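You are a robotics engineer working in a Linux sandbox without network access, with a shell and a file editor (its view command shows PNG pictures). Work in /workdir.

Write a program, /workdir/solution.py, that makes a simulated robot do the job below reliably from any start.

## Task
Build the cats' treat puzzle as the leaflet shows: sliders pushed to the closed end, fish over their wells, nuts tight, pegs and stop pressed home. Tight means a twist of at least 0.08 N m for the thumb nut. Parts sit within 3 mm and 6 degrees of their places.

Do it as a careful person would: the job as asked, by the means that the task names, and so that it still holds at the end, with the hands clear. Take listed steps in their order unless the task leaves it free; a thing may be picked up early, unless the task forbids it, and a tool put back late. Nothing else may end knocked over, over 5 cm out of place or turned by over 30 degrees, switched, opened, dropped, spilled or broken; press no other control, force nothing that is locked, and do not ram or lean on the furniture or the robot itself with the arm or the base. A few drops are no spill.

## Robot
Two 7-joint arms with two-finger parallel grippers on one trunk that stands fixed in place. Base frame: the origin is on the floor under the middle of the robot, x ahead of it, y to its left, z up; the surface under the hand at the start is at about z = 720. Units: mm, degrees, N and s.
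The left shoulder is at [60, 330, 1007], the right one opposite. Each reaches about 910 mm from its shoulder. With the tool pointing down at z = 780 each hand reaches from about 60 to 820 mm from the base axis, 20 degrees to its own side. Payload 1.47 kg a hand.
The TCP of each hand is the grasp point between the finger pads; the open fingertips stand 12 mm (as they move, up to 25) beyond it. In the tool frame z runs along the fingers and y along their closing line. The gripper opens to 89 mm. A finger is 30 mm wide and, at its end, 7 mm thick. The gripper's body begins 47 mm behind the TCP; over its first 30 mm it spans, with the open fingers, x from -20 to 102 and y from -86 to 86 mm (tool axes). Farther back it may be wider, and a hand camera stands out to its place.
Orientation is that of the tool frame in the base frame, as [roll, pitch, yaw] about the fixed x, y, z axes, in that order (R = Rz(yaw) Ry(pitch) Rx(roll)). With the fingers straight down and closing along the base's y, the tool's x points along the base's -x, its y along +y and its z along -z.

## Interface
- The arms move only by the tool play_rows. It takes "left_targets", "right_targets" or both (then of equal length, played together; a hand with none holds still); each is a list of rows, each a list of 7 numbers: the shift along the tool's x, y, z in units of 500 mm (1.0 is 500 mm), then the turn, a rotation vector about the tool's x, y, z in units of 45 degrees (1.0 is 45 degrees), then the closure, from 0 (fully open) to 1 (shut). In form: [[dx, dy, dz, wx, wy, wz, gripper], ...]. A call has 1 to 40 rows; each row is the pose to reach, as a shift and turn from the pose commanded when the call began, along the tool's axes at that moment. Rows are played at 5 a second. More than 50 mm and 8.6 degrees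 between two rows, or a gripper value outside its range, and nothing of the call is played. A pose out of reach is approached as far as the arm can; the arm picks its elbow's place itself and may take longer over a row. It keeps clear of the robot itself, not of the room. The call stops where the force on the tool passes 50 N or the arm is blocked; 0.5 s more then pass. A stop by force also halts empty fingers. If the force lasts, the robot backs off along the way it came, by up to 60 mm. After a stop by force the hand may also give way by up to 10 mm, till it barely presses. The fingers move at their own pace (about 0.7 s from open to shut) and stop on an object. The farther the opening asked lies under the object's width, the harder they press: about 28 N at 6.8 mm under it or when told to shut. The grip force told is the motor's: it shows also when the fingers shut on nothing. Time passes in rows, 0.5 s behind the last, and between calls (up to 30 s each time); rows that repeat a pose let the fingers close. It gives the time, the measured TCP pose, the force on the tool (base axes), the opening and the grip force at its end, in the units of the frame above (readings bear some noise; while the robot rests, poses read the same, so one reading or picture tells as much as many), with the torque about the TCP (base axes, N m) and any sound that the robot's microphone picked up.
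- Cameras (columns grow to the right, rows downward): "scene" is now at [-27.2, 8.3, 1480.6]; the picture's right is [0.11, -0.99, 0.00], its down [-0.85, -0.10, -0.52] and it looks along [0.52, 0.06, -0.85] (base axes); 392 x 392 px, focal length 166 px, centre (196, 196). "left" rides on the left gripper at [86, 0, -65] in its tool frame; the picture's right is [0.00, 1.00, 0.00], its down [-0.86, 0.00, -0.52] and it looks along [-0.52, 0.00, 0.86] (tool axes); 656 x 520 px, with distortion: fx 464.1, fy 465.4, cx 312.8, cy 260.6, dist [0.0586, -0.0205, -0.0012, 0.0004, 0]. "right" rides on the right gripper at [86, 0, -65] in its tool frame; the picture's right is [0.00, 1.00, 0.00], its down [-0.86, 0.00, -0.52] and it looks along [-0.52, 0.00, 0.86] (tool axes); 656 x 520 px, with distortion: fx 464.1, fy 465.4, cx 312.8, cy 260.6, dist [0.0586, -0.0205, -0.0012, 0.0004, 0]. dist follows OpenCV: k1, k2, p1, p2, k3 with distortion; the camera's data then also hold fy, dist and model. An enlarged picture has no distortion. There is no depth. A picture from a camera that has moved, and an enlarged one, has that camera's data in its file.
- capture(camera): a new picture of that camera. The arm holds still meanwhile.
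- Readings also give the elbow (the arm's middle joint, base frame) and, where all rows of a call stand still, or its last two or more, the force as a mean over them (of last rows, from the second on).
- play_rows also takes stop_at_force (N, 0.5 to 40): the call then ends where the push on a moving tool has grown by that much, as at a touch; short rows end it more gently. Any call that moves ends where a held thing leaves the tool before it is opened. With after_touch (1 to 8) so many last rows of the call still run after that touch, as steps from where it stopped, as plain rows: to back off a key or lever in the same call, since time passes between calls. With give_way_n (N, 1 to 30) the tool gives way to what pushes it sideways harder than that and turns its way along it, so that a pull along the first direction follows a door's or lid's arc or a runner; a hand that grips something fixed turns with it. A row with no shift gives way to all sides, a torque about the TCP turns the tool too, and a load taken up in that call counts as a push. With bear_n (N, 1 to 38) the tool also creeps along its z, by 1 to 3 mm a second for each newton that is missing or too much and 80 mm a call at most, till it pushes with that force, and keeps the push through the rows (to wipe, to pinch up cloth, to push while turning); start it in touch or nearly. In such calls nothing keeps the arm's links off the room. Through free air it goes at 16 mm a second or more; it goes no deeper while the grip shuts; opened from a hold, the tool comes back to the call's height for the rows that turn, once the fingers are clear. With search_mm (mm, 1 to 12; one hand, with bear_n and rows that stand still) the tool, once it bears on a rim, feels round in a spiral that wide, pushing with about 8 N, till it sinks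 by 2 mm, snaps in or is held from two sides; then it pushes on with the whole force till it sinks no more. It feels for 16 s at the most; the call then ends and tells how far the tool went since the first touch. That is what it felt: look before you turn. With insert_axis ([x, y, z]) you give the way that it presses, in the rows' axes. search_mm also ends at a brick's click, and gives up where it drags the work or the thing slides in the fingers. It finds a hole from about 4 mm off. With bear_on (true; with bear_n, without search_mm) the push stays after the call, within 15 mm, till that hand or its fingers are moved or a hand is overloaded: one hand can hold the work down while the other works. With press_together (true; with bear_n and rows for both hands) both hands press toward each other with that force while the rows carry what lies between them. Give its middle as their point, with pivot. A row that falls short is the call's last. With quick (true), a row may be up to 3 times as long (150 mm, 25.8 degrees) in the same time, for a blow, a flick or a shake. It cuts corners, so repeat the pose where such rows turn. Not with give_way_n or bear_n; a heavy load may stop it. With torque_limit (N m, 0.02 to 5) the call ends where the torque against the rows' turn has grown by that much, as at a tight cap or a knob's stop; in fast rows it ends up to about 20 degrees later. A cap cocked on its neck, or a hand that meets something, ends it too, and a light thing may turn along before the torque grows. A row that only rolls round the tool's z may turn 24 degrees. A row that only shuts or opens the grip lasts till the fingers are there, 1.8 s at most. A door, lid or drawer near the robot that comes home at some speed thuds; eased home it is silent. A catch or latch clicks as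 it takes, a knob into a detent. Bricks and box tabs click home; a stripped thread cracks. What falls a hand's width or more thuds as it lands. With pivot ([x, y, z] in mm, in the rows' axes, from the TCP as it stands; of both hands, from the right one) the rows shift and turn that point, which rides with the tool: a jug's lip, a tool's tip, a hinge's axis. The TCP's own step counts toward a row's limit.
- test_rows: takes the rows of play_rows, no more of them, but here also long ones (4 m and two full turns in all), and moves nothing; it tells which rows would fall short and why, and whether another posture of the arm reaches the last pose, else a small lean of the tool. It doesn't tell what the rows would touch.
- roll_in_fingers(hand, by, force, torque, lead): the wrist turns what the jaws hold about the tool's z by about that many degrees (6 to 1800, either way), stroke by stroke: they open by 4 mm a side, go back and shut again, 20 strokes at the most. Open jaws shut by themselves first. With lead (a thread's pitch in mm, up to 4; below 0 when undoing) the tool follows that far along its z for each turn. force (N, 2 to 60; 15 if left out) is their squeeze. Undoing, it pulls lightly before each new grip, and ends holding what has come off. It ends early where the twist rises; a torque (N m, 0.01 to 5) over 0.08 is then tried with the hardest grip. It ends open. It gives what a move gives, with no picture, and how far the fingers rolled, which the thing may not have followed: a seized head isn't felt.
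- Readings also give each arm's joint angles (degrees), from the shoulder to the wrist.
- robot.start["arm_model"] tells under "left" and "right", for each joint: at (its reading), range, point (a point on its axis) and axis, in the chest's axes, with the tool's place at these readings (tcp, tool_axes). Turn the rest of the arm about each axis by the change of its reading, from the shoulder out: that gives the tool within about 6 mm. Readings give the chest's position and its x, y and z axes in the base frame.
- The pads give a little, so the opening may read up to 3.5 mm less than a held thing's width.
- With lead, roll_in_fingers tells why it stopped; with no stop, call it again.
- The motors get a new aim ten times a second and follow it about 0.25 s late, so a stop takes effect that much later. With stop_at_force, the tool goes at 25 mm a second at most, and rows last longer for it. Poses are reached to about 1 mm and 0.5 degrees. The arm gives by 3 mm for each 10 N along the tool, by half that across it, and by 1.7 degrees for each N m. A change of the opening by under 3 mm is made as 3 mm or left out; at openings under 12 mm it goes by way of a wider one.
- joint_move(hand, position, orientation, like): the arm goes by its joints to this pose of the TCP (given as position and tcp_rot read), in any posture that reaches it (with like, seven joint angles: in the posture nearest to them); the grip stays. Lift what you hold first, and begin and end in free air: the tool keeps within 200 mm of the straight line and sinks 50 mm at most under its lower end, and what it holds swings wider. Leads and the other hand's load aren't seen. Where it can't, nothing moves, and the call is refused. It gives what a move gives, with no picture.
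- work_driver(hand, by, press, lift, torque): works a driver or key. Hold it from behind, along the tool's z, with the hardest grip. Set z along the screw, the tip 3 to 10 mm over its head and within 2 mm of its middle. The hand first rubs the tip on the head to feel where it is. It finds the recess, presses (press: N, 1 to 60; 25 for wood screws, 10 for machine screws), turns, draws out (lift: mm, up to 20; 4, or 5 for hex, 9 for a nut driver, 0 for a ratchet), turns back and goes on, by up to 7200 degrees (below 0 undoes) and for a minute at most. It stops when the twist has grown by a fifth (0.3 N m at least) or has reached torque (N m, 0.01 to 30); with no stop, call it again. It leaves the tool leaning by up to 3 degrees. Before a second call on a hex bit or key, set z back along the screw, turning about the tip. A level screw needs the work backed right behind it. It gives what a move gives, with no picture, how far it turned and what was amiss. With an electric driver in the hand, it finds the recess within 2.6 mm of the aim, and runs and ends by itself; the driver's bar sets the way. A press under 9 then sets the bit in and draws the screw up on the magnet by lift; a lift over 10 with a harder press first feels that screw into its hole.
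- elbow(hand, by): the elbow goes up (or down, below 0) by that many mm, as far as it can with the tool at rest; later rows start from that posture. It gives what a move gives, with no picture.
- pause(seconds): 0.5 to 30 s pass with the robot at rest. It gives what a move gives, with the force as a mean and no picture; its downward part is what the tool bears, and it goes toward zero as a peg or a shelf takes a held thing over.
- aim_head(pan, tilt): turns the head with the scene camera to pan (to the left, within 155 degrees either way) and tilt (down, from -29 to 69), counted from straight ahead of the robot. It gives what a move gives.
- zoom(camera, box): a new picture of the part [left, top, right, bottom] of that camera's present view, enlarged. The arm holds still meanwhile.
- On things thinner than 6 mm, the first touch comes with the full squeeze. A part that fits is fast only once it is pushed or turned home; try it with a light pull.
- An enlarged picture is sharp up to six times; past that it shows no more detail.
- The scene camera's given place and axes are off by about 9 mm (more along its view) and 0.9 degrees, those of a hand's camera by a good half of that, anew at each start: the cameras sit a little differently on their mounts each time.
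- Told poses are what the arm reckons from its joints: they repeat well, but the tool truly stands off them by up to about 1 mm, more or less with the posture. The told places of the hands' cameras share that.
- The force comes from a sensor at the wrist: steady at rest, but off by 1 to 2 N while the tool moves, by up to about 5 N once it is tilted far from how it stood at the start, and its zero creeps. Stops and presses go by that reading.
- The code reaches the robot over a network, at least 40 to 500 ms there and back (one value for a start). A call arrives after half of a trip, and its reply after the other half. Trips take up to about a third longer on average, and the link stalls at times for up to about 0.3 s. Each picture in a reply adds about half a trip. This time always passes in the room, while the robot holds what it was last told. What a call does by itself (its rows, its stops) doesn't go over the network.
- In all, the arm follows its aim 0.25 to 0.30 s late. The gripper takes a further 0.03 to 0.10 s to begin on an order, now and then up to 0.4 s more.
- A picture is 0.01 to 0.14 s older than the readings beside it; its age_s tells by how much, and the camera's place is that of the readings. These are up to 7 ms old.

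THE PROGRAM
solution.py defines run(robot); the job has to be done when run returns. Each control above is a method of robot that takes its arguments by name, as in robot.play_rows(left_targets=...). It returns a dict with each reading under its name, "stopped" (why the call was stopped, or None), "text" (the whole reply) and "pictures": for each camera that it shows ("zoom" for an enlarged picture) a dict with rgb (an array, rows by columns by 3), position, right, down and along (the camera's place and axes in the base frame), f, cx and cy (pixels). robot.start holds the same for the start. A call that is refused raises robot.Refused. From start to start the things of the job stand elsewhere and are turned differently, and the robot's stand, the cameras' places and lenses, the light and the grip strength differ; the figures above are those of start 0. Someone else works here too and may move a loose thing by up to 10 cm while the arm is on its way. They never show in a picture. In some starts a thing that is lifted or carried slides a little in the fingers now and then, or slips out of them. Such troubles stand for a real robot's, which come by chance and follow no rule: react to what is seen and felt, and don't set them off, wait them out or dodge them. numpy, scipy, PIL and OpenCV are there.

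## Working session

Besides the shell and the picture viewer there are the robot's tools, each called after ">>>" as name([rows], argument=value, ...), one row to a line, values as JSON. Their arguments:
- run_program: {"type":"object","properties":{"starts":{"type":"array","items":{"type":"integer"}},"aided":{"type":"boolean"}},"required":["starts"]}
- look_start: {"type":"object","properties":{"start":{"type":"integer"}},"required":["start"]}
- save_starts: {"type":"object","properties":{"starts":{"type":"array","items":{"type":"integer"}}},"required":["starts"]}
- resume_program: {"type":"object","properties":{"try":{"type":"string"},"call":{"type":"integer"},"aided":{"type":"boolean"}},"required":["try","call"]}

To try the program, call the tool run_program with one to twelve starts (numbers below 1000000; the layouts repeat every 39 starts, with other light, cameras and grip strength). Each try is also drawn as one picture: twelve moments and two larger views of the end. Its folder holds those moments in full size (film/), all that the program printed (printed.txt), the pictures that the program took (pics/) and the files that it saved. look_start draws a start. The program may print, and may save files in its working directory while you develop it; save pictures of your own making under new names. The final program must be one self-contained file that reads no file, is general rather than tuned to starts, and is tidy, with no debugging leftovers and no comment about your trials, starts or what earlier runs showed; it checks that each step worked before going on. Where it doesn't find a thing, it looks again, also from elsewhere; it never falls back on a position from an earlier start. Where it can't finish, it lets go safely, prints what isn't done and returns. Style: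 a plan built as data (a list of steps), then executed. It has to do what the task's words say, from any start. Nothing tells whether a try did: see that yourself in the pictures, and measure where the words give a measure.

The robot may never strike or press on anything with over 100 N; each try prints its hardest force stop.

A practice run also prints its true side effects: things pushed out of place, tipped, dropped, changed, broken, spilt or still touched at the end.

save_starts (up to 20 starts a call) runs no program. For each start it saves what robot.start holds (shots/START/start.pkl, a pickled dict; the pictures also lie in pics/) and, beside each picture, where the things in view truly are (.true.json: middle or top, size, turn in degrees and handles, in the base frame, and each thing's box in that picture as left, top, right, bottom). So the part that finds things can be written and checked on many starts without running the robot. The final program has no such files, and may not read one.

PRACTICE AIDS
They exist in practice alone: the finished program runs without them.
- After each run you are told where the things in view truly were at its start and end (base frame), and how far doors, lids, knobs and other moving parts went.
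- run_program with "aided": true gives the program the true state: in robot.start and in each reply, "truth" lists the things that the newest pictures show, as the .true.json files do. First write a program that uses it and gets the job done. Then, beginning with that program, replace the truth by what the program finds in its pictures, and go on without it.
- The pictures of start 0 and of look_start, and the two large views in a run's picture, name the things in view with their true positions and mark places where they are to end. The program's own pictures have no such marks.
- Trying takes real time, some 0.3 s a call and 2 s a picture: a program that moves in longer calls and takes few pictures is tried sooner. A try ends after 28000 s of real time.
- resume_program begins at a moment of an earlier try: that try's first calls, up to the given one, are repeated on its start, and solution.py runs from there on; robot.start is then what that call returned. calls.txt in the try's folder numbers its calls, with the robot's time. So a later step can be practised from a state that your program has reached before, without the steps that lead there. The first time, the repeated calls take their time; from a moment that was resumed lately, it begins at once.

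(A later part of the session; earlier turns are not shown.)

```bash
cd /workdir; cat src/i_job.py; cat dev/hooks.py dev/build.py dev/lg.sh dev/show.py dev/lib.py
```

```text
# ---------------------------------------------------------------- the job

CAMERA_SPOT, CAMERA_AXIS = np.array([86.0, 0.0, -65.0]), np.array([-0.518, 0.0, 0.855])
# How to look: from which side (0 is from the shoulder), with which lean, from how far.
BOARD_LOOKS = [(140, 10, 360), (60, 20, 330), (-30, 35, 380)]
TABLE_LOOK, CLOSER_LOOK = (0, 28, 430), (0, 25, 320)
# Where each hand looks for parts, with y toward its own side.
SURVEY_SPOTS = [(690, 380), (400, 400)]
FURTHER_SPOTS = [(380, 130), (560, 250), (800, 150), (850, 450), (550, 520), (300, 300), (650, 0)]
OVER_THE_PART, OVER_THE_PLACE = 45.0, 8.0


class Job:
    """The robot at the table, with the skills that the plan's steps call for."""

    def __init__(self, robot):
        self.robot, self.scene = robot, Scene()
        self.hands = {side: Hand(robot, side) for side in SIDES}
        self.hand = None
        self.held = self.hold = self.taken_at = self.width = None

    # ------------------------------------------------------------ looking

    def use(self, side):
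        """Work with this hand; the other one waits at its side."""
        if self.hand is not self.hands[side]:
            self.park(next(hand for hand in self.hands.values() if hand.side != side))
            self.hand = self.hands[side]
        return self.hand

    def park(self, hand):
        sign = SIDES[hand.side]
        hand.travel(shift(280, 560 * sign, 1010) @ pointing(45 * sign, 10), self.scene.relief())

    def look_at(self, target, around, lean, distance):
        """A picture of a spot, from as near to the wanted viewpoint as the arm gets."""
        hand, relief = self.hand, self.scene.relief()
        outward = heading(target - shoulder(hand.side))
        for share, change in itertools.product((1, 0.5, 0), (0, -10, 10, -20, 20)):
            tool = pointing(outward - share * around * SIDES[hand.side], lean + change)
            tool[:3, 3] = target - tool[:3, :3] @ (CAMERA_SPOT + distance * CAMERA_AXIS)
            if relief.judge(hand.side, tool, (FULL_OPENING,))[1] < 5:
                if not self.held:
                    hand.asked = FULL_OPENING
                hand.travel(tool, relief, self.load())
                return hand.look()
        raise Trouble(f"the {hand.side} hand cannot look at {target.round()}")

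    def look_at_spot(self, x, y):
        return self.look_at(np.array([x, y * SIDES[self.hand.side], TABLE]), *TABLE_LOOK)

    def spot_board(self):
        """Find the board roughly with the head's camera."""
        found = search_board(View(self.robot.start["pictures"]["scene"]))
        for pan, tilt in [(0, 55), (15, 45), (-15, 65)]:
            if found.quality > 0.55:
                break
            for hand in self.hands.values():
                self.park(hand)
            self.robot.aim_head(pan=pan, tilt=tilt)
            found = search_board(View(self.robot.capture(camera="scene")["pictures"]["scene"]))
        if found.quality < 0.45:
            raise Trouble("the board was not found")
        self.scene.board = found.pose

    def calibrate_camera(self):
        """Calibrate the working hand's camera on the board; gives the pictures taken."""
        hand, scene = self.hand, self.scene
        for offset in (0, -25, 25):
            views, tools = [], []
            for around, lean, distance in BOARD_LOOKS:
                views.append(self.look_at(placed(scene.board, BOARD_TOP * UP), around + offset, lean, distance))
                tools.append(hand.pose)
            scene.board = search_board(views[-1]).pose
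            correction, board = calibrate(views, tools, scene.board)
            if board.quality > 0.85:
                hand.correction, scene.board = correction, board.pose
                for view in views:
                    view.pose = view.told @ correction
                return views
        raise Trouble(f"the {hand.side} camera could not be calibrated")

    def survey(self):
        """Find the board, the leaflet and the parts."""
        scene, views = self.scene, []
        self.spot_board()
        for side, hand in self.hands.items():
            hand.gains = View(self.robot.start["pictures"][side]).gains
            self.use(side)
            views += self.calibrate_camera()
            views += [self.look_at_spot(*spot) for spot in SURVEY_SPOTS]
        leaflet = search_leaflet(views)
        for spot in [(720, 100), (650, -100)]:
            if leaflet.quality < 0.5:
                views.append(self.look_at_spot(*spot))
                leaflet = search_leaflet(views)
        scene.leaflet = leaflet.pose
        scene.bare = from_above(views, [view.mask("grey") for view in views], TABLE) > 0
        for view in views:
            scene.update(view, KINDS.values())
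        self.search(lambda: any(scene.missing(kind) > 0 for kind in KINDS.values()))

    def search(self, lacking):
        """Look over the table from further viewpoints for as long as something is lacking."""
        for side in sorted(SIDES, key=lambda side: side != self.hand.side):
            for spot in FURTHER_SPOTS + SURVEY_SPOTS:
                if not lacking():
                    return
                self.use(side)
                try:
                    self.scene.update(self.look_at_spot(*spot), KINDS.values())
                except Trouble:
                    continue

    def find_board_again(self):
        """The board is not where it was."""
        scene = self.scene
        for look in [TABLE_LOOK, (40, 20, 430), (-40, 20, 430)]:
            view = self.look_at(placed(scene.board, BOARD_TOP * UP), *look)
            rough = search_board(view).pose
            rough = min([rough, rough @ turn("z", 180.0)], key=lambda pose: gap(pose, scene.board)[1])
            hidden = widened(view.fingers | view.silhouette(scene.built_pieces(), rough), 6)
            found = fit_edges(view, BOARD_EDGES, rough, hidden, rough[:3, 3], (30, 30, 5), (20, 12, 6, 3, 2))
            if found.quality > 0.6:
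                scene.board = found.pose
                return
        raise Trouble("the board was lost")

    def follow_board(self, view, about):
        """Refine the board's pose near a point; tells whether it is still about where it was."""
        hidden = self.scene.covered(view)
        if self.held:
            hidden |= widened(view.silhouette(self.held.pieces, self.held_pose()), 8)
        found = fit_edges(view, BOARD_EDGES, self.scene.board, hidden, about, (3, 3, 0.3), (20, 10, 5, 3, 2))
        if found.quality > 0.4:
            self.scene.board = found.pose
        return found.quality > 0.4

    # ------------------------------------------------------------ taking and carrying

    def held_pose(self):
        return self.hand.pose @ inverse(self.hold)

    def load(self):
        return placed(inverse(self.hold), np.vstack(self.held.pieces)) if self.held else np.zeros((0, 3))

    def choose(self, kind, places):
        """The easiest part of a kind, and its next move toward the board."""
        scene = self.scene
        self.search(lambda: not scene.parts(kind))
        goals = [scene.board @ place for place in places]
        options = []
        for part in sorted(scene.parts(kind), key=lambda part: (not is_upright(part.pose), part.quality < 0.5,
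                                                                 gap(part.pose, goals[0])[0])):
            planner = Planner(kind, scene.relief(part), goals, scene.rack_places(), self.hand.side)
            options.append((planner.without_table(part.pose), part, planner))
            if options[-1][0].cost < GOOD_ENOUGH:
                break
        if not options:
            raise Trouble(f"no {kind.name} was found")
        move, chosen, _ = min(options, key=lambda option: option[0].cost)
        for _, part, planner in options:
            if move.cost > EXTRA_MOVE + 2 * GOOD_ENOUGH:
                handy = np.array([480, (part.pose[1, 3] + goals[0][1, 3]) / 2])
                staged = planner.by_table(part.pose, scene.free_spots(planner.relief, handy), move.cost)
                move, chosen = (staged, part) if staged.side else (move, chosen)
        if not move.side:
            raise Trouble(f"no {kind.name} is in reach")
        return chosen, move

    def take(self, part, move):
        """Look at a part from close by and grip it."""
        hand, kind, scene = self.use(move.side), part.kind, self.scene
        hand.asked = move.width + ROOM_TO_TAKE
        hand.travel(raised(part.pose @ move.hold, OVER_THE_PART), scene.relief())
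        view = hand.look()
        scene.loose.remove(part)
        mask, upended = view.mask(kind.colour), is_upright(part.pose) != is_upright(kind.rest)
        sightings = ([fit_part(view, kind, part.pose, mask, view.fingers, (12, 6, 3, 2))] if upended else
                     find_parts(view, kind, part.pose[2, 3] - kind.rest[2, 3], view.silhouette([LEAFLET], scene.leaflet)))
        poses = [seen.pose @ turn("z", angle) for seen in sightings if seen.quality > 0.3 for angle in kind.symmetry]
        pose = min(poses, key=lambda pose: sum(gap(pose, part.pose)), default=None)
        if pose is None or max(gap(pose, part.pose)) > 12:
            scene.update(view, [kind])
            if scene.missing(kind) > 0:
                scene.update(self.look_at(part.centre(), *TABLE_LOOK), KINDS.values())
            raise Trouble(f"the {kind.name} is not where it was")
        part.pose, tool = pose, pose @ move.hold
        scene.loose.append(part)
        hand.move(raised(tool, 30))
        if hand.feel(tool, force=10, step=5) and hand.pose[2, 3] > tool[2, 3] + 2:
            raise Trouble(f"the fingers met something on their way to the {kind.name}")
        hand.grip(move.width - 10)
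        if not -5 < hand.opening - move.width < 4:
            raise Trouble(f"the {kind.name} was not gripped")
        scene.loose.remove(part)
        self.held, self.width, self.taken_at = kind, move.width, hand.pose
        self.hold = inverse(pose) @ hand.pose

    def follow_held(self, view):
        """Measure how the part sits in the fingers."""
        kind, tool, hold = self.held, self.hand.pose, self.hold
        mask, hidden = view.mask(kind.colour), widened(view.fingers, 2)
        lay, pinched = self.taken_at @ inverse(hold), shift(z=fingertip(self.width) - 8)
        carried = tool @ inverse(self.taken_at)
        firm = fit_outline(view, kind, lambda x: carried @ slid(lay, x, self.taken_at[:3, 3]),
                           (1, 1, 2), (8, 4, 2), mask, hidden)
        slipped = fit_outline(view, kind, lambda x: tool @ pinched @ from_vector(x) @ inverse(hold @ pinched),
                              (3, 0.3, 3, 0.3, 6, 2), (30, 20, 10, 5, 3, 2), mask, hidden)
        best = firm if firm.quality > 0.85 * slipped.quality and gap(firm.pose, self.held_pose())[0] < 2 else slipped
        if best.quality < 0.3:
            raise Trouble(f"the {kind.name} is not seen in the fingers")
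        self.hold = inverse(best.pose) @ tool

    def hover(self, goal):
        """Carry the part to just over a pose; gives a picture taken there."""
        relief = self.scene.relief()
        height = OVER_THE_PLACE - relief.clearances(placed(goal, np.vstack(self.held.pieces)))[1]
        self.hand.travel(raised(goal @ self.hold, height), relief, self.load())
        if self.hand.opening < self.width - 6:
            raise Trouble(f"the {self.held.name} was dropped")
        view = self.hand.look()
        self.follow_held(view)
        return view

    def lower(self, goal, allowed, force=4.0):
        """Lower the part by feel to a pose, or to within allowed of it; on a rim, feel for the hole."""
        hand, tool = self.hand, goal @ self.hold
        hand.move(raised(tool, hand.pose[2, 3] - tool[2, 3]))
        hand.feel(raised(tool, -3), force=force)
        if self.held_pose()[2, 3] > goal[2, 3] + allowed:
            hand.bear(10, -UP, search_mm=5)
        if self.held_pose()[2, 3] > goal[2, 3] + allowed:
            raise Trouble(f"the {self.held.name} does not go in")

    def let_go(self):
        self.hand.grip(self.width + ROOM_TO_LEAVE)
        self.held = None
        self.hand.rise(OVER_THE_PART)

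    def set_aside(self, move):
        """Put the part on the table or into the rack, to take it anew."""
        kind, goal = self.held, move.goal
        view = self.hover(goal)
        if move.target == "rack":
            rack = self.scene.rack()
            hidden = widened(view.fingers | view.silhouette(kind.pieces, self.held_pose()), 6)
            found = fit_edges(view, RACK_EDGES, rack.pose, hidden, goal[:3, 3], (4, 4, 1.5), (20, 10, 5, 3, 2))
            if found.quality < 0.35:
                raise Trouble("the rack is not where it was")
            goal, rack.pose = found.pose @ inverse(rack.pose) @ goal, found.pose
        self.lower(goal, 4)
        self.scene.loose.append(Part(kind, goal))
        self.let_go()

    def bring(self, step):
        """Bring a part over its place on the board; gives its poses on the way in."""
        for _ in range(4):
            part, move = self.choose(step.kind, step.places)
            self.take(part, move)
            if move.target == "board":
                spin = inverse(self.scene.board @ step.places[0]) @ move.goal
                while not self.follow_board(self.hover(self.scene.board @ step.places[0] @ spin), move.goal[:3, 3]):
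                    self.find_board_again()
                return [self.scene.board @ place @ spin for place in step.places]
            self.set_aside(move)
        raise Trouble(f"no grasp of the {step.kind.name} suits its place")

    def check(self, step, lacking=0.0):
        """See that the part sits in its place, or at most lacking above it."""
        scene, kind, place = self.scene, step.kind, step.places[-1]
        view = self.hand.look()
        others = widened(view.fingers | view.silhouette(
            [placed(at, piece) for built, at in scene.built if built.name == kind.name for piece in built.pieces],
            scene.board), 3)
        scene.built.append((kind, place))
        self.follow_board(view, placed(scene.board @ place, np.zeros(3)))
        goal = raised(scene.board @ place, lacking)
        seen = fit_part(view, kind, goal, view.mask(kind.colour), others, (12, 6, 3, 2))
        distance, angle = gap(seen.pose, goal)
        print("   check", round(seen.quality, 2), to_vector(inverse(goal) @ seen.pose).round(1))

    # ------------------------------------------------------------ the skills

    def set_in(self, step):
        """A fish on its stud, a cup in its recess or a lid on its cup."""
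        self.lower(self.bring(step)[0], 2.5)
        self.let_go()
        self.check(step)

    def slide_in(self, step):
        bay, end = self.bring(step)
        self.lower(bay, 2.5)
        hand, along = self.hand, -self.scene.board[:3, 0]
        lift = self.held_pose()[2, 3] - end[2, 3] + 0.3
        tool = raised(end @ self.hold, lift)
        hand.feel(shift(*-8 * along) @ tool, force=8, step=5)
        hand.feel(shift(*4 * along) @ tool, force=4, step=1.5)
        print("   short", to_vector(inverse(end) @ self.held_pose()).round(1))
        self.let_go()
        self.check(step)

    def screw_on(self, step):
        goal = self.bring(step)[0]
        self.lower(goal, 12)
        for _ in range(4):
            reply = self.hand.call("roll_in_fingers", hand=self.hand.side, by=1800, force=15, torque=0.12, lead=1.0)
            print("   roll", reply["text"][:400], self.held_pose()[2, 3] - goal[2, 3])
            if reply["stopped"]:
                break
        self.let_go()
        self.check(step)

    def plug_in(self, step):
        goal = self.bring(step)[0]
        self.lower(goal, 8)
        self.hand.feel(raised(goal @ self.hold, -10), force=20)
        lacking = max(0, self.held_pose()[2, 3] - goal[2, 3])
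        self.let_go()
        self.check(step, lacking)

    def press_home(self, step):
        scene, relief = self.scene, self.scene.relief()
        top = step.places[-1] @ shift(z=np.vstack(step.kind.pieces)[:, 2].max() + fingertip(0))
        options = [(relief.judge(side, raised(scene.board @ top @ pointing(spin), 2), (0,))[1] + (side != self.hand.side)
                    + gap(scene.board @ top @ pointing(spin), self.hands[side].pose)[1] / 90, side, spin)
                   for side, spin in itertools.product(SIDES, ROUND)]
        _, side, spin = min(options)
        hand = self.use(side)
        hand.asked = 0
        hand.travel(raised(scene.board @ top @ pointing(spin), 25), relief)
        self.follow_board(hand.look(), placed(scene.board @ top, np.zeros(3)))
        tool = scene.board @ top @ pointing(spin)
        hand.move(raised(tool, 12))
        hand.feel(raised(tool, -3), force=4)
        print("   first touch", hand.pose[2, 3] - tool[2, 3])
        hand.feel(raised(tool, -16), force=38, step=1.5)
        print("   pressed", hand.pose[2, 3] - tool[2, 3])
        hand.rise(8)
        hand.feel(raised(tool, -3), force=4)
        print("   last touch", hand.pose[2, 3] - tool[2, 3])
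        hand.rise(30)

    def recover(self):
        """Free the hand after trouble."""
        hand = self.hand
        if self.held and hand.opening > self.width - 6:
            hand.grip(self.width + ROOM_TO_LEAVE)
        elif hand.asked < hand.opening - 3:
            hand.grip(hand.opening + ROOM_TO_LEAVE)
        self.held = None
        hand.rise(40)


# ---------------------------------------------------------------- the plan

# places: the poses that the part takes in turn, in the board's frame.
Step = namedtuple("Step", "words skill kind places")
ATTEMPTS = 3


def make_plan(board):
    """The leaflet's steps; the pegs go in from the far side, so that none stands in the way."""
    slider, stop, fish, nut, peg, lid = (KINDS[name] for name in ("slider", "stop", "fish", "nut", "peg", "lid"))
    bay, stop_place = shift(BAY_X, CHANNEL_Y, FLOOR), [shift(*STOP_HOLE, FLOOR - STEM)]
    holes = sorted(PEG_HOLES, key=lambda hole: -np.linalg.norm(placed(board, (*hole, 0)) - shoulder("right")))
    peg_places = [[shift(*hole, BOARD_TOP - STEM)] for hole in holes]
    return [
        *[Step(f"slider {i + 1} to the closed end", Job.slide_in, slider,
               [bay, shift(CHANNEL_END + 25 + 50 * i, CHANNEL_Y, FLOOR)]) for i in range(3)],
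        Step("stop into its hole", Job.plug_in, stop, stop_place),
        Step("stop pressed home", Job.press_home, stop, stop_place),
        *[Step(f"fish {i + 1} on its stud", Job.set_in, fish, [shift(*stud, BOARD_TOP)]) for i, stud in enumerate(STUDS)],
        *[Step(f"nut {i + 1} tight", Job.screw_on, nut, [shift(*stud, BOARD_TOP + FISH_THICK)])
          for i, stud in enumerate(STUDS)],
        *[Step(f"peg {i + 1} into its hole", Job.plug_in, peg, places) for i, places in enumerate(peg_places)],
        *[Step(f"peg {i + 1} pressed home", Job.press_home, peg, places) for i, places in enumerate(peg_places)],
        *[Step(f"{name} into its recess", Job.set_in, KINDS[name], [shift(*centre, FLOOR)])
          for name, centre in RECESSES.items()],
        *[Step(f"lid on the {name}", Job.set_in, lid, [shift(*centre, FLOOR + CUP_HEIGHTS[name] - LID_PLUG)])
          for name, centre in RECESSES.items()],
    ]


def attempt(job, step):
    """Do a step, trying again after trouble; tells whether it worked."""
    for _ in range(ATTEMPTS):
        try:
            step.skill(job, step)
            return True
        except Trouble as trouble:
            print(f"{step.words}: {trouble}")
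            job.recover()
    return False


def run(robot):
    job = Job(robot)
    job.survey()
    for step in make_plan(job.scene.board):
        attempt(job, step)
    job.park(job.hand)


# ======================= development hooks
import time, pickle, sys, traceback, builtins
np.set_printoptions(suppress=True, linewidth=200, precision=1)
_LOG = open('log.txt', 'w'); _PICS = []; _T0 = time.time(); _ST = dict(t=0, n=0, pic=0)
def log(*a):
    builtins.print(*a, file=_LOG); _LOG.flush()
def print(*a):
    log('>>', *a)
    if not str(a[0]).startswith('  '): builtins.print(*a)
class _Proxy:
    def __init__(s, r): s._r = r; s.start = r.start; s.Refused = r.Refused
    def __getattr__(s, k):
        f = getattr(s._r, k)
        def g(**a):
            _ST['n'] += 1
            try: r = f(**a)
            except s.Refused as e:
                log(f"   #{_ST['n']} {k} REFUSED {e}"); raise
            side = a.get('hand') or a.get('camera') or ('left' if 'left_targets' in a else 'right')
            opts = {o: np.round(v, 2).tolist() for o, v in a.items() if o not in ('left_targets', 'right_targets', 'hand', 'camera', 'position', 'orientation', 'like')}
            rows = a.get(side + '_targets', [])
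            if 'time' in r and side + '_position' in r:
                _ST['t'] = r['time']
                extra = {x: r[x] for x in r if x not in s.start and x != 'truth' and 'allow a turn' not in x and 'mean force' not in x}
                log(f"   #{_ST['n']} t{r['time']:.0f} {k[:4]} {side[0]} n{len(rows)} {opts or ''} p{r[side+'_position']} f{r[side+'_wrist_force']} w{r[side+'_gripper_width']} q{np.round(r[side+'_joint angles']).astype(int).tolist()} {r['stopped'] or ''} {extra or ''}")
            elif k == 'test_rows':
                if any('short' in x for x in r): log(f"   #{_ST['n']} test", r['text'][:300])
            elif k == 'capture':
                _ST['last'] = r['pictures'][a['camera']]; log(f"   #{_ST['n']} capture {side}")
            return r
        return g
def _wrap(cls, name, after):
    f = getattr(cls, name)
    def g(self, *a, **k):
        r = f(self, *a, **k); after(self, r, *a); return r
    setattr(cls, name, g)
def _looked(h, v):
    j = _ST['job']; v.n = _ST['n']
    pickle.dump(dict(pic=_ST['last'], cor=h.correction, gains=h.gains, tool=h.pose, opening=h.opening, side=h.side, held=j.held and j.held.name, hold=j.hold, taken=j.taken_at, width=j.width,
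        board=j.scene.board, leaflet=j.scene.leaflet, built=[(k.name, p) for k, p in j.scene.built], loose=[(p.kind.name, p.pose, p.quality) for p in j.scene.loose], caller=[f.name for f in traceback.extract_stack()[-6:-2]]), open(f"v{_ST['n']:04d}.pkl", 'wb'))
_wrap(Hand, 'look', _looked)
_wrap(Job, 'choose', lambda j, r, *a: log(' choose', r[0].kind.name, r[0].centre(), 'q%.2f' % r[0].quality, r[1].side, r[1].target, 'cost %.1f' % r[1].cost, 'lean %.0f' % angle_between(r[1].hold[:3, 2], -UP), 'goal', r[1].goal[:3, 3]))
_wrap(Job, 'survey', lambda j, r: log(' survey', j.scene.board[:3, 3], heading(j.scene.board[:, 0]), 'leaflet', j.scene.leaflet[:3, 3], [to_vector(h.correction) for h in j.hands.values()], {k.name: j.scene.missing(k) for k in KINDS.values() if j.scene.missing(k)}))
_fo, _fe = fit_outline, fit_edges
def fit_outline(view, kind, pose_at, sigmas, *a):
    r = _fo(view, kind, pose_at, sigmas, *a)
    if sys._getframe(1).f_code.co_name == 'follow_held': log('  held', len(sigmas), 'q%.2f' % r.quality, to_vector(inverse(pose_at(np.zeros(len(sigmas)))) @ r.pose))
    return r
def fit_edges(view, model, pose, hidden, about, *a):
    r = _fe(view, model, pose, hidden, about, *a)
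    log('  edges', model.colour, 'q%.2f' % r.quality, placed(r.pose @ inverse(pose), about) - about, 'yaw %.2f' % wrap(heading(r.pose[:, 0]) - heading(pose[:, 0])))
    return r
_attempt = attempt
def attempt(job, step):
    log(f"== {step.words} t={_ST['t']:.0f} real={time.time()-_T0:.0f}")
    return _attempt(job, step)
_init = Job.__init__
def _job_init(self, robot):
    _ST['job'] = self; _init(self, robot)
Job.__init__ = _job_init
_make_plan, _run = make_plan, run
def make_plan(board):
    return [s for s in _make_plan(board) if ONLY(s.words, board)]
def run(robot):
    try: _run(_Proxy(robot))
    except Exception:
        log(traceback.format_exc()); builtins.print(traceback.format_exc()[-700:])
    builtins.print(f"sim {_ST['t']:.0f} real {time.time()-_T0:.0f}")
import glob,sys
src=''.join(open(f).read() for f in sorted(glob.glob('/workdir/src/*.py')))
if len(sys.argv)>1:
    src+=open('/workdir/dev/hooks.py').read()+'ONLY = lambda w, b: '+sys.argv[1]+'\n'
    if len(sys.argv)>2: src+=open(sys.argv[2]).read()
open('/workdir/solution.py','w').write(src); compile(src,'s','exec'); print(len(src.splitlines()),'lines')
#!/bin/bash
# lg.sh run from to
sed -n "/$2/,/${3:-zzzz}/p" /workdir/runs/$1/log.txt | sed -e 's/; the commanded pose[^{]*/ /; s/stopped in row \([0-9]*\) ([a-z]* hand)/STOP\1/; s/the force on the tool changed by as much as was asked/touch/; s/ q\[[^]]*\]//; s/stop_at_force/F/; s/, /,/g; s/^  *//' | cut -c1-${W:-230}
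"show.py out cols scale run:n ... : saved views with the program's beliefs drawn in"
import sys; sys.path.insert(0,'/workdir/dev')
from lib import *
def outline(im,v,pieces,pose,c,z=1):
    for p in pieces:
        h=cv2.convexHull(np.round((np.clip(v.project(placed(pose,p)),-3000,3000)+.5)*z*16-8).astype('i4')); cv2.polylines(im,[h],True,c,1,cv2.LINE_AA,4)
def load(run,n):
    d=pickle.load(open(f'/workdir/runs/{run}/v{int(n):04d}.pkl','rb')); return d,View(d['pic'],d['cor'],d['gains'])
def draw(d,v,z=1):
    im=cv2.resize(v.rgb.clip(0,255).astype('u1'),None,fx=z,fy=z,interpolation=cv2.INTER_CUBIC)
    for k,p,q in d['loose']: outline(im,v,KINDS[k].pieces,p,(255,0,255),z)
    for k,p in d['built']: outline(im,v,KINDS[k].pieces,d['board']@p,(0,255,255),z)
    if d['held']: outline(im,v,KINDS[d['held']].pieces,d['tool']@inverse(d['hold']),(255,255,255),z)
    for p in v.project(placed(d['board'],BOARD_EDGES.edges[:,:3])): cv2.circle(im,tuple(((np.clip(p,-99,2000)+.5)*z).astype(int)),1,(255,0,0),-1)
    return im
if __name__=='__main__':
    out,cols,z=sys.argv[1],int(sys.argv[2]),float(sys.argv[3]); ims=[]
    for a in sys.argv[4:]:
        if ':' in a: run,a=a.split(':')
        d,v=load(run,a); im=draw(d,v,z); cv2.putText(im,f"{run[4:]} {a} {d['caller'][-1]}",(4,16),0,.55,(255,0,0),2); ims.append(im)
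    ims+=[ims[0]*0]*(-len(ims)%cols)
    cv2.imwrite(out,np.vstack([np.hstack(ims[i:i+cols]) for i in range(0,len(ims),cols)])[...,::-1])
import glob
_g={}
exec(compile(''.join(open(f).read() for f in sorted(glob.glob('/workdir/src/*.py'))),'solution','exec'),_g)
globals().update(_g)
import numpy as np, pickle, json
np.set_printoptions(suppress=True,linewidth=170,precision=2)
```

```bash
cd /workdir; ls runs runs/009_start10 | head -80; W=200 dev/lg.sh 009_start10 '== fish 1' | head -150
```

```text
runs:
002_start1
004_start0
005_start0
006_start0
007_start1
007_start10
007_start17
007_start2
007_start28
007_start8
008_start1
008_start10
008_start8
009_start1
009_start10
009_start8

runs/009_start10:
calls.txt
film
film.png
log.txt
pics
printed.txt
solution.py
v0007.pkl
v0010.pkl
v0015.pkl
v0018.pkl
v0021.pkl
v0027.pkl
v0030.pkl
v0033.pkl
v0036.pkl
v0039.pkl
v0045.pkl
v0052.pkl
v0059.pkl
v0067.pkl
v0075.pkl
v0080.pkl
v0088.pkl
v0095.pkl
v0099.pkl
v0107.pkl
v0115.pkl
v0118.pkl
v0121.pkl
v0124.pkl
v0127.pkl
v0130.pkl
v0133.pkl
v0136.pkl
v0139.pkl
v0146.pkl
v0149.pkl
v0152.pkl
v0155.pkl
v0158.pkl
v0161.pkl
v0164.pkl
v0167.pkl
v0170.pkl
v0174.pkl
v0177.pkl
v0180.pkl
v0183.pkl
v0186.pkl
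v0189.pkl
v0192.pkl
v0195.pkl
v0198.pkl
v0204.pkl
v0207.pkl
v0210.pkl
v0213.pkl
v0216.pkl
v0219.pkl
v0222.pkl
== fish 1 on its stud t=74 real=208
choose fish [ 533.3 -235.5  725. ] q0.54 left board cost 3.3 lean 0 goal [564.4 235.8 750. ]
#41 t85 play r n6  p[280.0,-560.7,1011.1] f[-0.5,0.3,-0.4] w88.8  
#42 t86 join r n0  p[279.9,-560.2,1009.9] f[-0.4,0.2,-0.4] w88.8  
#44 t94 play l n37  p[533.5,-189.6,791.2] f[-0.1,-0.2,-0.1] w50.0  
#45 capture left
#46 t96 play l n1  p[534.2,-189.8,776.1] f[-0.3,0.0,-0.4] w50.0  
#47 t98 play l n7 {'F': 10} p[533.2,-191.0,746.0] f[0.1,-0.1,-0.3] w50.0  
#48 t99 play l n1  p[533.3,-191.1,746.3] f[0.0,-0.1,0.0] w26.0  
>> fish 1 on its stud: the fish was not gripped
#49 t100 play l n2  p[533.3,-190.3,786.0] f[-0.3,0.0,-0.1] w26.0  
choose fish [ 532.3 -237.2  725. ] q0.54 left board cost 2.3 lean 0 goal [564.4 235.8 750. ]
#51 t102 play l n1  p[533.4,-191.2,793.2] f[-0.3,-0.4,0.0] w50.0  
#52 capture left
#53 t103 play l n1  p[533.8,-190.6,776.5] f[0.0,-0.1,0.3] w50.0  
#54 t105 play l n7 {'F': 10} p[533.8,-190.7,744.9] f[-0.3,0.1,0.0] w50.0  
#55 t106 play l n1  p[533.7,-190.7,744.9] f[-0.1,-0.1,0.0] w26.0  
>> fish 1 on its stud: the fish was not gripped
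#56 t108 play l n3  p[533.4,-191.0,785.7] f[-0.1,-0.2,0.0] w26.0  
choose fish [ 532.4 -237.4  725. ] q0.54 left board cost 2.4 lean 0 goal [564.4 235.8 750. ]
#58 t109 play l n1  p[533.7,-189.9,792.0] f[0.1,0.0,0.0] w50.0  
#59 capture left
#60 t111 play l n1  p[533.0,-190.1,775.3] f[-0.1,-0.5,-0.3] w50.0  
#61 t112 play l n6 {'F': 10} p[533.9,-190.7,746.4] f[-0.3,-0.1,0.1] w50.0  
#62 t113 play l n1  p[534.1,-190.6,746.4] f[-0.1,-0.2,0.1] w26.0  
>> fish 1 on its stud: the fish was not gripped
#63 t115 play l n3  p[534.1,-190.9,786.3] f[-0.1,-0.1,-0.3] w26.0  
== nut 1 tight t=115 real=324
choose nut [716.5 210.3 728. ] q0.71 left board cost 4.0 lean 0 goal [564.4 235.8 760. ]
#64 t116 play l n1  p[533.5,-190.2,794.0] f[0.0,-0.2,0.0] w38.0  
#66 t119 play l n14  p[716.6,208.5,794.9] f[-0.3,-0.3,0.2] w38.0  
#67 capture left
#68 t121 play l n1  p[716.7,210.6,779.2] f[-0.1,-0.3,0.1] w38.0  
#69 t123 play l n7 {'F': 10} p[715.8,209.3,748.8] f[-0.2,-0.4,-0.1] w38.0  
#70 t124 play l n1  p[715.6,209.0,748.5] f[0.0,0.1,-0.2] w24.8  
#71 t125 play l n2  p[715.6,209.3,796.8] f[0.1,-0.1,-0.3] w24.8  
#73 t127 play l n9  p[562.7,234.7,823.2] f[-0.1,-0.1,0.1] w24.8  
#74 t128 play l n2  p[567.7,236.3,795.9] f[-4.6,2.1,18.5] w24.8  
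#75 capture left
held 3 q0.12 [-2.6 -0.1 -0.  -0.   0.   0. ]
held 6 q0.21 [ -4.    0.1   1.1   0.2 -33.    0.4]
>> nut 1 tight: the nut is not seen in the fingers
#76 t131 play l n1  p[567.9,235.9,795.8] f[0.0,0.1,-0.3] w34.0  
#77 t132 play l n2  p[566.1,236.9,827.0] f[0.3,0.0,0.3] w34.0  
choose nut [724.7  97.3 728. ] q0.67 left board cost 4.3 lean 0 goal [564.4 235.8 760. ]
#79 t136 play l n15  p[724.5,98.1,792.9] f[-0.1,0.3,-0.1] w38.0  
#80 capture left
#81 t137 play l n1  p[724.0,96.1,779.3] f[0.0,-0.3,-0.1] w38.0  
#82 t139 play l n7 {'F': 10} p[723.6,95.3,748.3] f[-0.1,0.1,0.1] w38.0  
#83 t140 play l n1  p[723.8,95.7,749.0] f[0.1,0.0,-0.2] w24.0  
#84 t141 play l n2  p[723.6,95.1,793.3] f[0.2,-0.3,-0.7] w24.0  
#86 t144 play l n10  p[563.5,236.1,816.7] f[0.1,-0.1,-0.3] w24.0  
#87 t145 play l n2  p[564.8,235.4,794.9] f[-7.6,2.1,16.2] w23.2  
#88 capture left
held 3 q0.36 [ 0.1 -0.4  0.   0.  -0.  -0.1]
held 6 q0.30 [ -7.8  -4.4  -5.7  13.2 -23.    0. ]
edges wood q0.89 [ 2. -1.  0.] yaw -0.51
#89 t146 play l n1  p[565.2,235.7,794.7] f[-9.9,1.9,16.7] w23.2  
#90 t148 play l n5 {'F': 4.0} p[567.0,235.2,790.8] f[0.9,0.1,3.0] w23.2 STOP5: touch {'stopped in row 5 (left hand)': "the force on the tool changed by as much as was asked; the commanded pose now lie
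#91 t208 roll l n0 {'by': 1800,'force': 15,'torque': 0.12,'lead': 1.0} p[565.4,235.0,790.0] f[0.1,0.0,-0.5] w35.6  {'fingers rolled': 1090.0,'strokes': 7}
>>    roll time: 208.0
left_position: [565.4,235.0,790.0]
left_tcp_rot: [179.4,0.6,154.2]
left_wrist_force: [0.1,0.0,-0.5]
left_mean force: [0.0,-0.07,-0.52]
left_wrist_torque: [0.0,0.0,-0.01]
left_gripper_width: 35.6
left_grip_force: 0.1
left_joint angles: [-33.8,32.8,47.2,117.1,-35.3,44.2,-170.8]
left_elbow: [238.0,402.9,1234.1]
right_position: [279.9,-560.0,1010.1]
right_tcp_rot: [180. 1.0011764631917686
#92 t284 roll l n0 {'by': 1800,'force': 15,'torque': 0.12,'lead': 1.0} p[564.6,235.1,788.6] f[-0.4,0.0,-0.4] w36.0 the twist at the wrist rose to the torque asked for {'fingers rolled': 1031.0,'stroke
>>    roll time: 284.1
left_position: [564.6,235.1,788.6]
left_tcp_rot: [-179.3,0.5,-130.9]
left_wrist_force: [-0.4,0.0,-0.4]
left_mean force: [-0.39,0.1,-0.36]
left_wrist_torque: [0.01,-0.07,-0.02]
left_gripper_width: 36.0
left_grip_force: 0.1
left_joint angles: [-18.0,26.2,29.6,118.5,-20.2,39.2,-106.1]
left_elbow: [230.0,357.9,1249.8]
right_position: [279.9,-560.0,1010.1]
right_tcp_rot: -0.4008032222691327
#93 t285 play l n1  p[564.6,235.1,788.6] f[-0.4,0.2,-0.3] w32.8  
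#94 t286 play l n3  p[565.2,235.3,834.0] f[-0.2,0.1,-0.5] w32.8  
#95 capture left
edges wood q0.83 [-1.2  0.2  0. ] yaw 0.12
>>    check 0.58 [-0.3  0.4  0.   0.   0.  -0. ]
== teal cup into its recess t=286 real=971
choose teal cup [737.4 359.7 747. ] q0.74 left board cost 0.3 lean 0 goal [640.2 219.5 736. ]
#97 t295 play l n40  p[725.7,352.7,819.3] f[0.0,-0.3,-0.5] w59.6  
#98 t297 play l n4  p[737.6,360.5,820.0] f[-0.5,0.0,-0.3] w59.6  
#99 capture left
#100 t298 play l n1  p[735.2,357.1,805.1] f[-0.3,0.0,-0.5] w59.6  
#101 t300 play l n7 {'F': 10} p[736.2,356.9,774.0] f[-0.4,-0.1,-0.2] w59.6  
#102 t301 play l n1  p[736.3,356.9,774.2] f[-0.2,-0.2,-0.5] w46.0  
#103 t302 play l n1  p[736.5,356.5,792.2] f[-0.3,0.0,-0.6] w46.0  
#105 t305 play l n7  p[639.6,220.5,827.5] f[-0.5,0.0,-0.7] w46.0  
#106 t305 play l n1  p[640.8,218.9,812.0] f[-0.5,0.0,-0.6] w46.0  
#107 capture left
held 3 q0.47 [ 0.4 -0.5 -0.  -0.  -0.  -0.1]
held 6 q0.46 [ 0.4 -0.7 -0.1 -0.1 -0.1 -0.3]
edges wood q0.85 [-0.1  0.9  0. ] yaw -0.01
#108 t306 play l n1  p[640.2,221.1,811.8] f[-0.2,-0.1,-0.8] w46.0  
#109 t308 play l n13 {'F': 4.0} p[640.6,220.6,805.5] f[-0.5,0.0,0.1] w46.0 STOP6: touch {'stopped in row 6 (left hand)': "the force on the tool changed by as much as was asked; the commanded pose now 
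#110 t326 play l n5 {'bear_n': 10,'insert_axis': [-0.0,-0.0,1.0],'search_mm': 5} p[636.3,223.1,805.7] f[-1.6,-2.7,7.0] w46.0  {'the left tool went since the first touch': [-4.8,2.7,-0.1]}
>> teal cup into its recess: the teal cup does not go in
#111 t327 play l n1  p[636.1,223.3,805.5] f[-0.5,-0.7,-0.6] w56.0  
#112 t328 play l n2  p[635.0,225.3,839.6] f[-0.2,-0.5,-0.5] w56.0  
#114 t334 play l n26  p[360.9,141.6,1051.1] f[-0.5,-0.2,-0.1] w88.8  
#115 capture left
#117 t337 play l n8  p[539.1,254.1,1051.5] f[-0.4,-0.6,-0.3] w88.8  
#118 capture left
#120 t341 play l n10  p[779.1,154.5,1052.9] f[-0.6,0.0,-0.3] w88.8  
#121 capture left
#123 t345 play l n8  p[829.5,445.7,1051.9] f[-0.6,-0.3,-0.5] w88.8  
#124 capture left
#126 t349 play l n11  p[529.2,513.0,1049.3] f[-0.6,-0.3,0.0] w88.8  
#127 capture left
#129 t353 play l n13  p[279.9,301.5,1051.2] f[-0.7,-0.4,-0.2] w88.8  
#130 capture left
#132 t358 play l n20  p[632.0,10.5,1051.6] f[-0.6,-0.2,0.2] w88.8  
#133 capture left
#135 t364 play l n14  p[668.4,378.5,1049.1] f[-0.5,-0.4,-0.2] w88.8  
#136 capture left
#138 t368 play l n13  p[378.9,394.0,1051.7] f[-0.8,-0.3,0.0] w88.8  
#139 capture left
#141 t371 play l n10  p[279.9,560.5,1011.2] f[-0.3,-0.3,-0.4] w88.8  
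#142 t373 join l n0  p[280.5,559.7,1009.7] f[-0.5,0.3,-0.6] w88.8  
#144 t377 play r n17  p[361.2,-140.2,1051.1] f[-0.7,0.0,0.2] w88.8  
#145 t378 join r n0  p[362.4,-141.4,1051.6] f[-0.6,0.0,0.3] w88.8  
#146 capture right
#148 t382 play r n7  p[538.8,-253.9,1050.0] f[-0.5,0.6,-0.3] w88.8  
#149 capture right
#151 t387 play r n8  p[778.3,-154.1,1051.4] f[-0.9,-0.1,0.3] w88.8  
#152 capture right
#154 t391 play r n12  p[828.9,-446.1,1049.9] f[-0.5,0.3,-0.2] w88.8  
#155 capture right
#157 t395 play r n11  p[530.0,-512.3,1050.3] f[-0.8,0.3,0.1] w88.8  
#158 capture right
#160 t400 play r n13  p[278.4,-302.9,1052.7] f[-0.3,0.0,0.1] w88.8  
#161 capture right
#163 t406 play r n20  p[630.9,-10.3,1052.2] f[-0.5,0.1,0.1] w88.8  
#164 capture right
#166 t411 play r n12  p[669.8,-376.3,1051.9] f[-0.8,0.1,0.1] w88.8  
#167 capture right
#169 t416 play r n13  p[378.9,-395.9,1051.2] f[-0.6,0.2,0.0] w88.8  
#170 capture right
```

```bash
cd /workdir; export OPENBLAS_NUM_THREADS=1; python dev/show.py tmp/a.png 2 1.3 009_start10:45 75 88 107; cat runs/009_start10/printed.txt | cut -c1-400 | tail -40
```

```text
fish 1 on its stud: the fish was not gripped
fish 1 on its stud: the fish was not gripped
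fish 1 on its stud: the fish was not gripped
nut 1 tight: the nut is not seen in the fingers
teal cup into its recess: the teal cup does not go in
teal cup into its recess: no teal cup was found
teal cup into its recess: no teal cup was found
sim 532 real 1815
```

View /workdir/tmp/a.png

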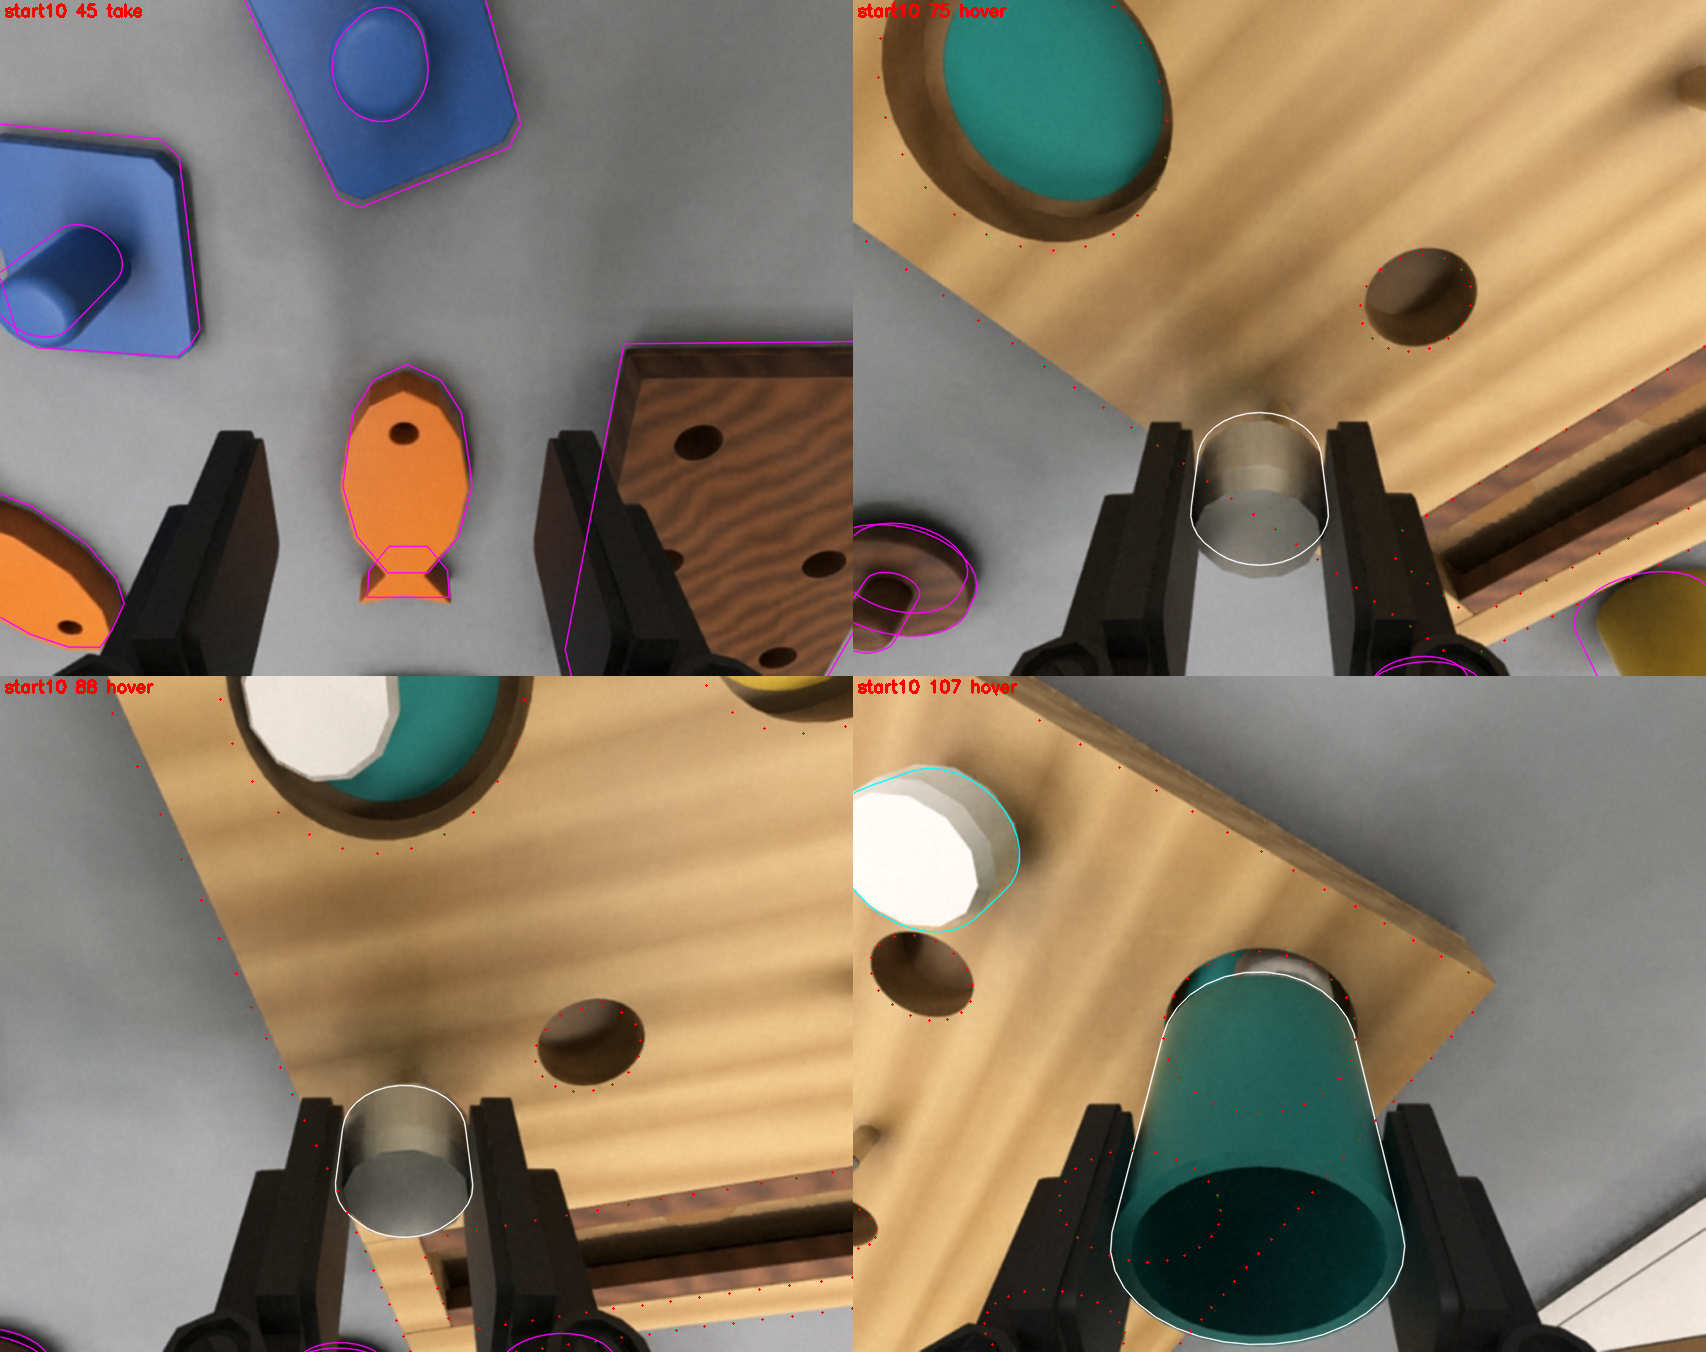

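```bash
cd /workdir; nproc; free -g | head -2; grep -h -o "the force on the tool changed[^}]*}" runs/009_*/log.txt | sed 's/[0-9.-]\+/N/g' | sort | uniq -c | sort -rn | head; grep -m3 "the force on the tool changed" runs/009_start1/log.txt | cut -c1-700; head -c 1500 runs/009_start1/calls.txt; grep -h "roll" runs/009_start10/log.txt | cut -c1-900
```

```text
2
               total        used        free      shared  buff/cache   available
Mem:               3           0           3           0           0           3
      8 the force on the tool changed by as much as was asked; the commanded pose now lies on the row's line, as far along as the tool got {'stopped in row N (right hand)': "the force on the tool changed by as much as was asked; the commanded pose now lies on the row's line, as far along as the tool got"}
      4 the force on the tool changed by as much as was asked; the commanded pose now lies on the row's line, as far along as the tool got {'stopped in row N (left hand)': "the force on the tool changed by as much as was asked; the commanded pose now lies on the row's line, as far along as the tool got"}
   #49 t110 play r n10 {'stop_at_force': 4.0} p[578.0, 211.7, 780.8] f[0.8, 0.3, 0.5] w15.2 q[35, 62, 8, 93, -18, -37, 0] stopped in row 10 (right hand): the force on the tool changed by as much as was asked; the commanded pose now lies on the row's line, as far along as the tool got {'stopped in row 10 (right hand)': "the force on the tool changed by as much as was asked; the commanded pose now lies on the row's line, as far along as the tool got"}
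   #68 t153 play r n8 {'stop_at_force': 4.0} p[527.9, 215.6, 789.2] f[0.6, 0.2, 0.5] w15.2 q[44, 49, 1, 102, -19, -22, 8] stopped in row 7 (right hand): the force on the tool changed by as much as was asked; the commanded pose now lies on the row's line, as far along as the tool got {'stopped in row 7 (right hand)': "the force on the tool changed by as much as was asked; the commanded pose now lies on the row's line, as far along as the tool got"}
   #100 t223 play l n7 {'stop_at_force': 4.0} p[729.2, 70.6, 753.0] f[0.3, 0.0, -0.5] w15.6 q[-4, 69, 38, 59, -19, 55, -68] stopped in row 6 (left hand): the force on the tool changed by as much as was asked; the commanded pose now lies on the row's line, as far along as the tool got {'stopped in row 6 (left hand)': "the force on the tool changed by as much as was asked; the commanded pose now lies on the row's line, as far along as the tool got"}
1 1.1 s test_rows
2 8.1 s play_rows
3 8.4 s test_rows
4 11.3 s play_rows
5 11.6 s capture
6 12.2 s test_rows
7 16.0 s play_rows
8 16.3 s capture
9 16.9 s test_rows
10 20.6 s play_rows
11 20.9 s capture
12 22.6 s test_rows
13 26.5 s play_rows
14 26.8 s capture
15 27.4 s test_rows
16 31.0 s play_rows
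17 32.5 s joint_move
18 32.7 s capture
19 33.3 s test_rows
20 35.9 s play_rows
21 36.3 s test_rows
22 45.2 s play_rows
23 49.6 s play_rows
24 49.9 s capture
25 50.5 s test_rows
26 54.1 s play_rows
27 54.4 s capture
28 54.9 s test_rows
29 60.2 s play_rows
30 60.4 s capture
31 62.4 s test_rows
32 65.9 s play_rows
33 66.1 s capture
34 66.8 s test_rows
35 70.2 s play_rows
36 70.5 s capture
37 83.1 s test_rows
38 88.2 s play_rows
39 88.4 s capture
40 90.3 s play_rows
41 92.5 s play_rows
42 93.7 s play_rows
43 95.3 s play_rows
44 95.5 s test_rows
45 104.0 s play_rows
46 105.0 s play_rows
47 105.3 s capture
48 106.8 s play_rows
49 109.8 s play_rows
50 111.8 s play_rows
51 113.5 s play_rows
52 115.0 s play_rows
53 115.2 s capture
54 119.9 s play_rows
55 120.4 s test_rows
56 129.2 s play_rows
57 130.7 s play_rows
58 130.9 s capture
59 132.8 s play_rows
60 134.8 s play_rows
61 136.1 s play_rows
62 137.4 s play_rows
63 137.7 s test_rows
64 147.2 s play_rows
65 148.7 s play_rows
66 149.0 s capture
67 150.9 s play_rows
68 153.0 s play_rows
69 155.4 s play_rows
70 157.5 s play_rows
71 159.0 s play_rows
72 160.2 s play_rows
73 163.7 s test_rows
74 169.5 s play_rows
75 171.4 s joint_move
76 173.3    #91 t208 roll l n0 {'by': 1800, 'force': 15, 'torque': 0.12, 'lead': 1.0} p[565.4, 235.0, 790.0] f[0.1, 0.0, -0.5] w35.6 q[-34, 33, 47, 117, -35, 44, -171]  {'fingers rolled': 1090.0, 'strokes': 7}
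>>    roll time: 208.0
   #92 t284 roll l n0 {'by': 1800, 'force': 15, 'torque': 0.12, 'lead': 1.0} p[564.6, 235.1, 788.6] f[-0.4, 0.0, -0.4] w36.0 q[-18, 26, 30, 118, -20, 39, -106] the twist at the wrist rose to the torque asked for {'fingers rolled': 1031.0, 'strokes': 8}
>>    roll time: 284.1
```

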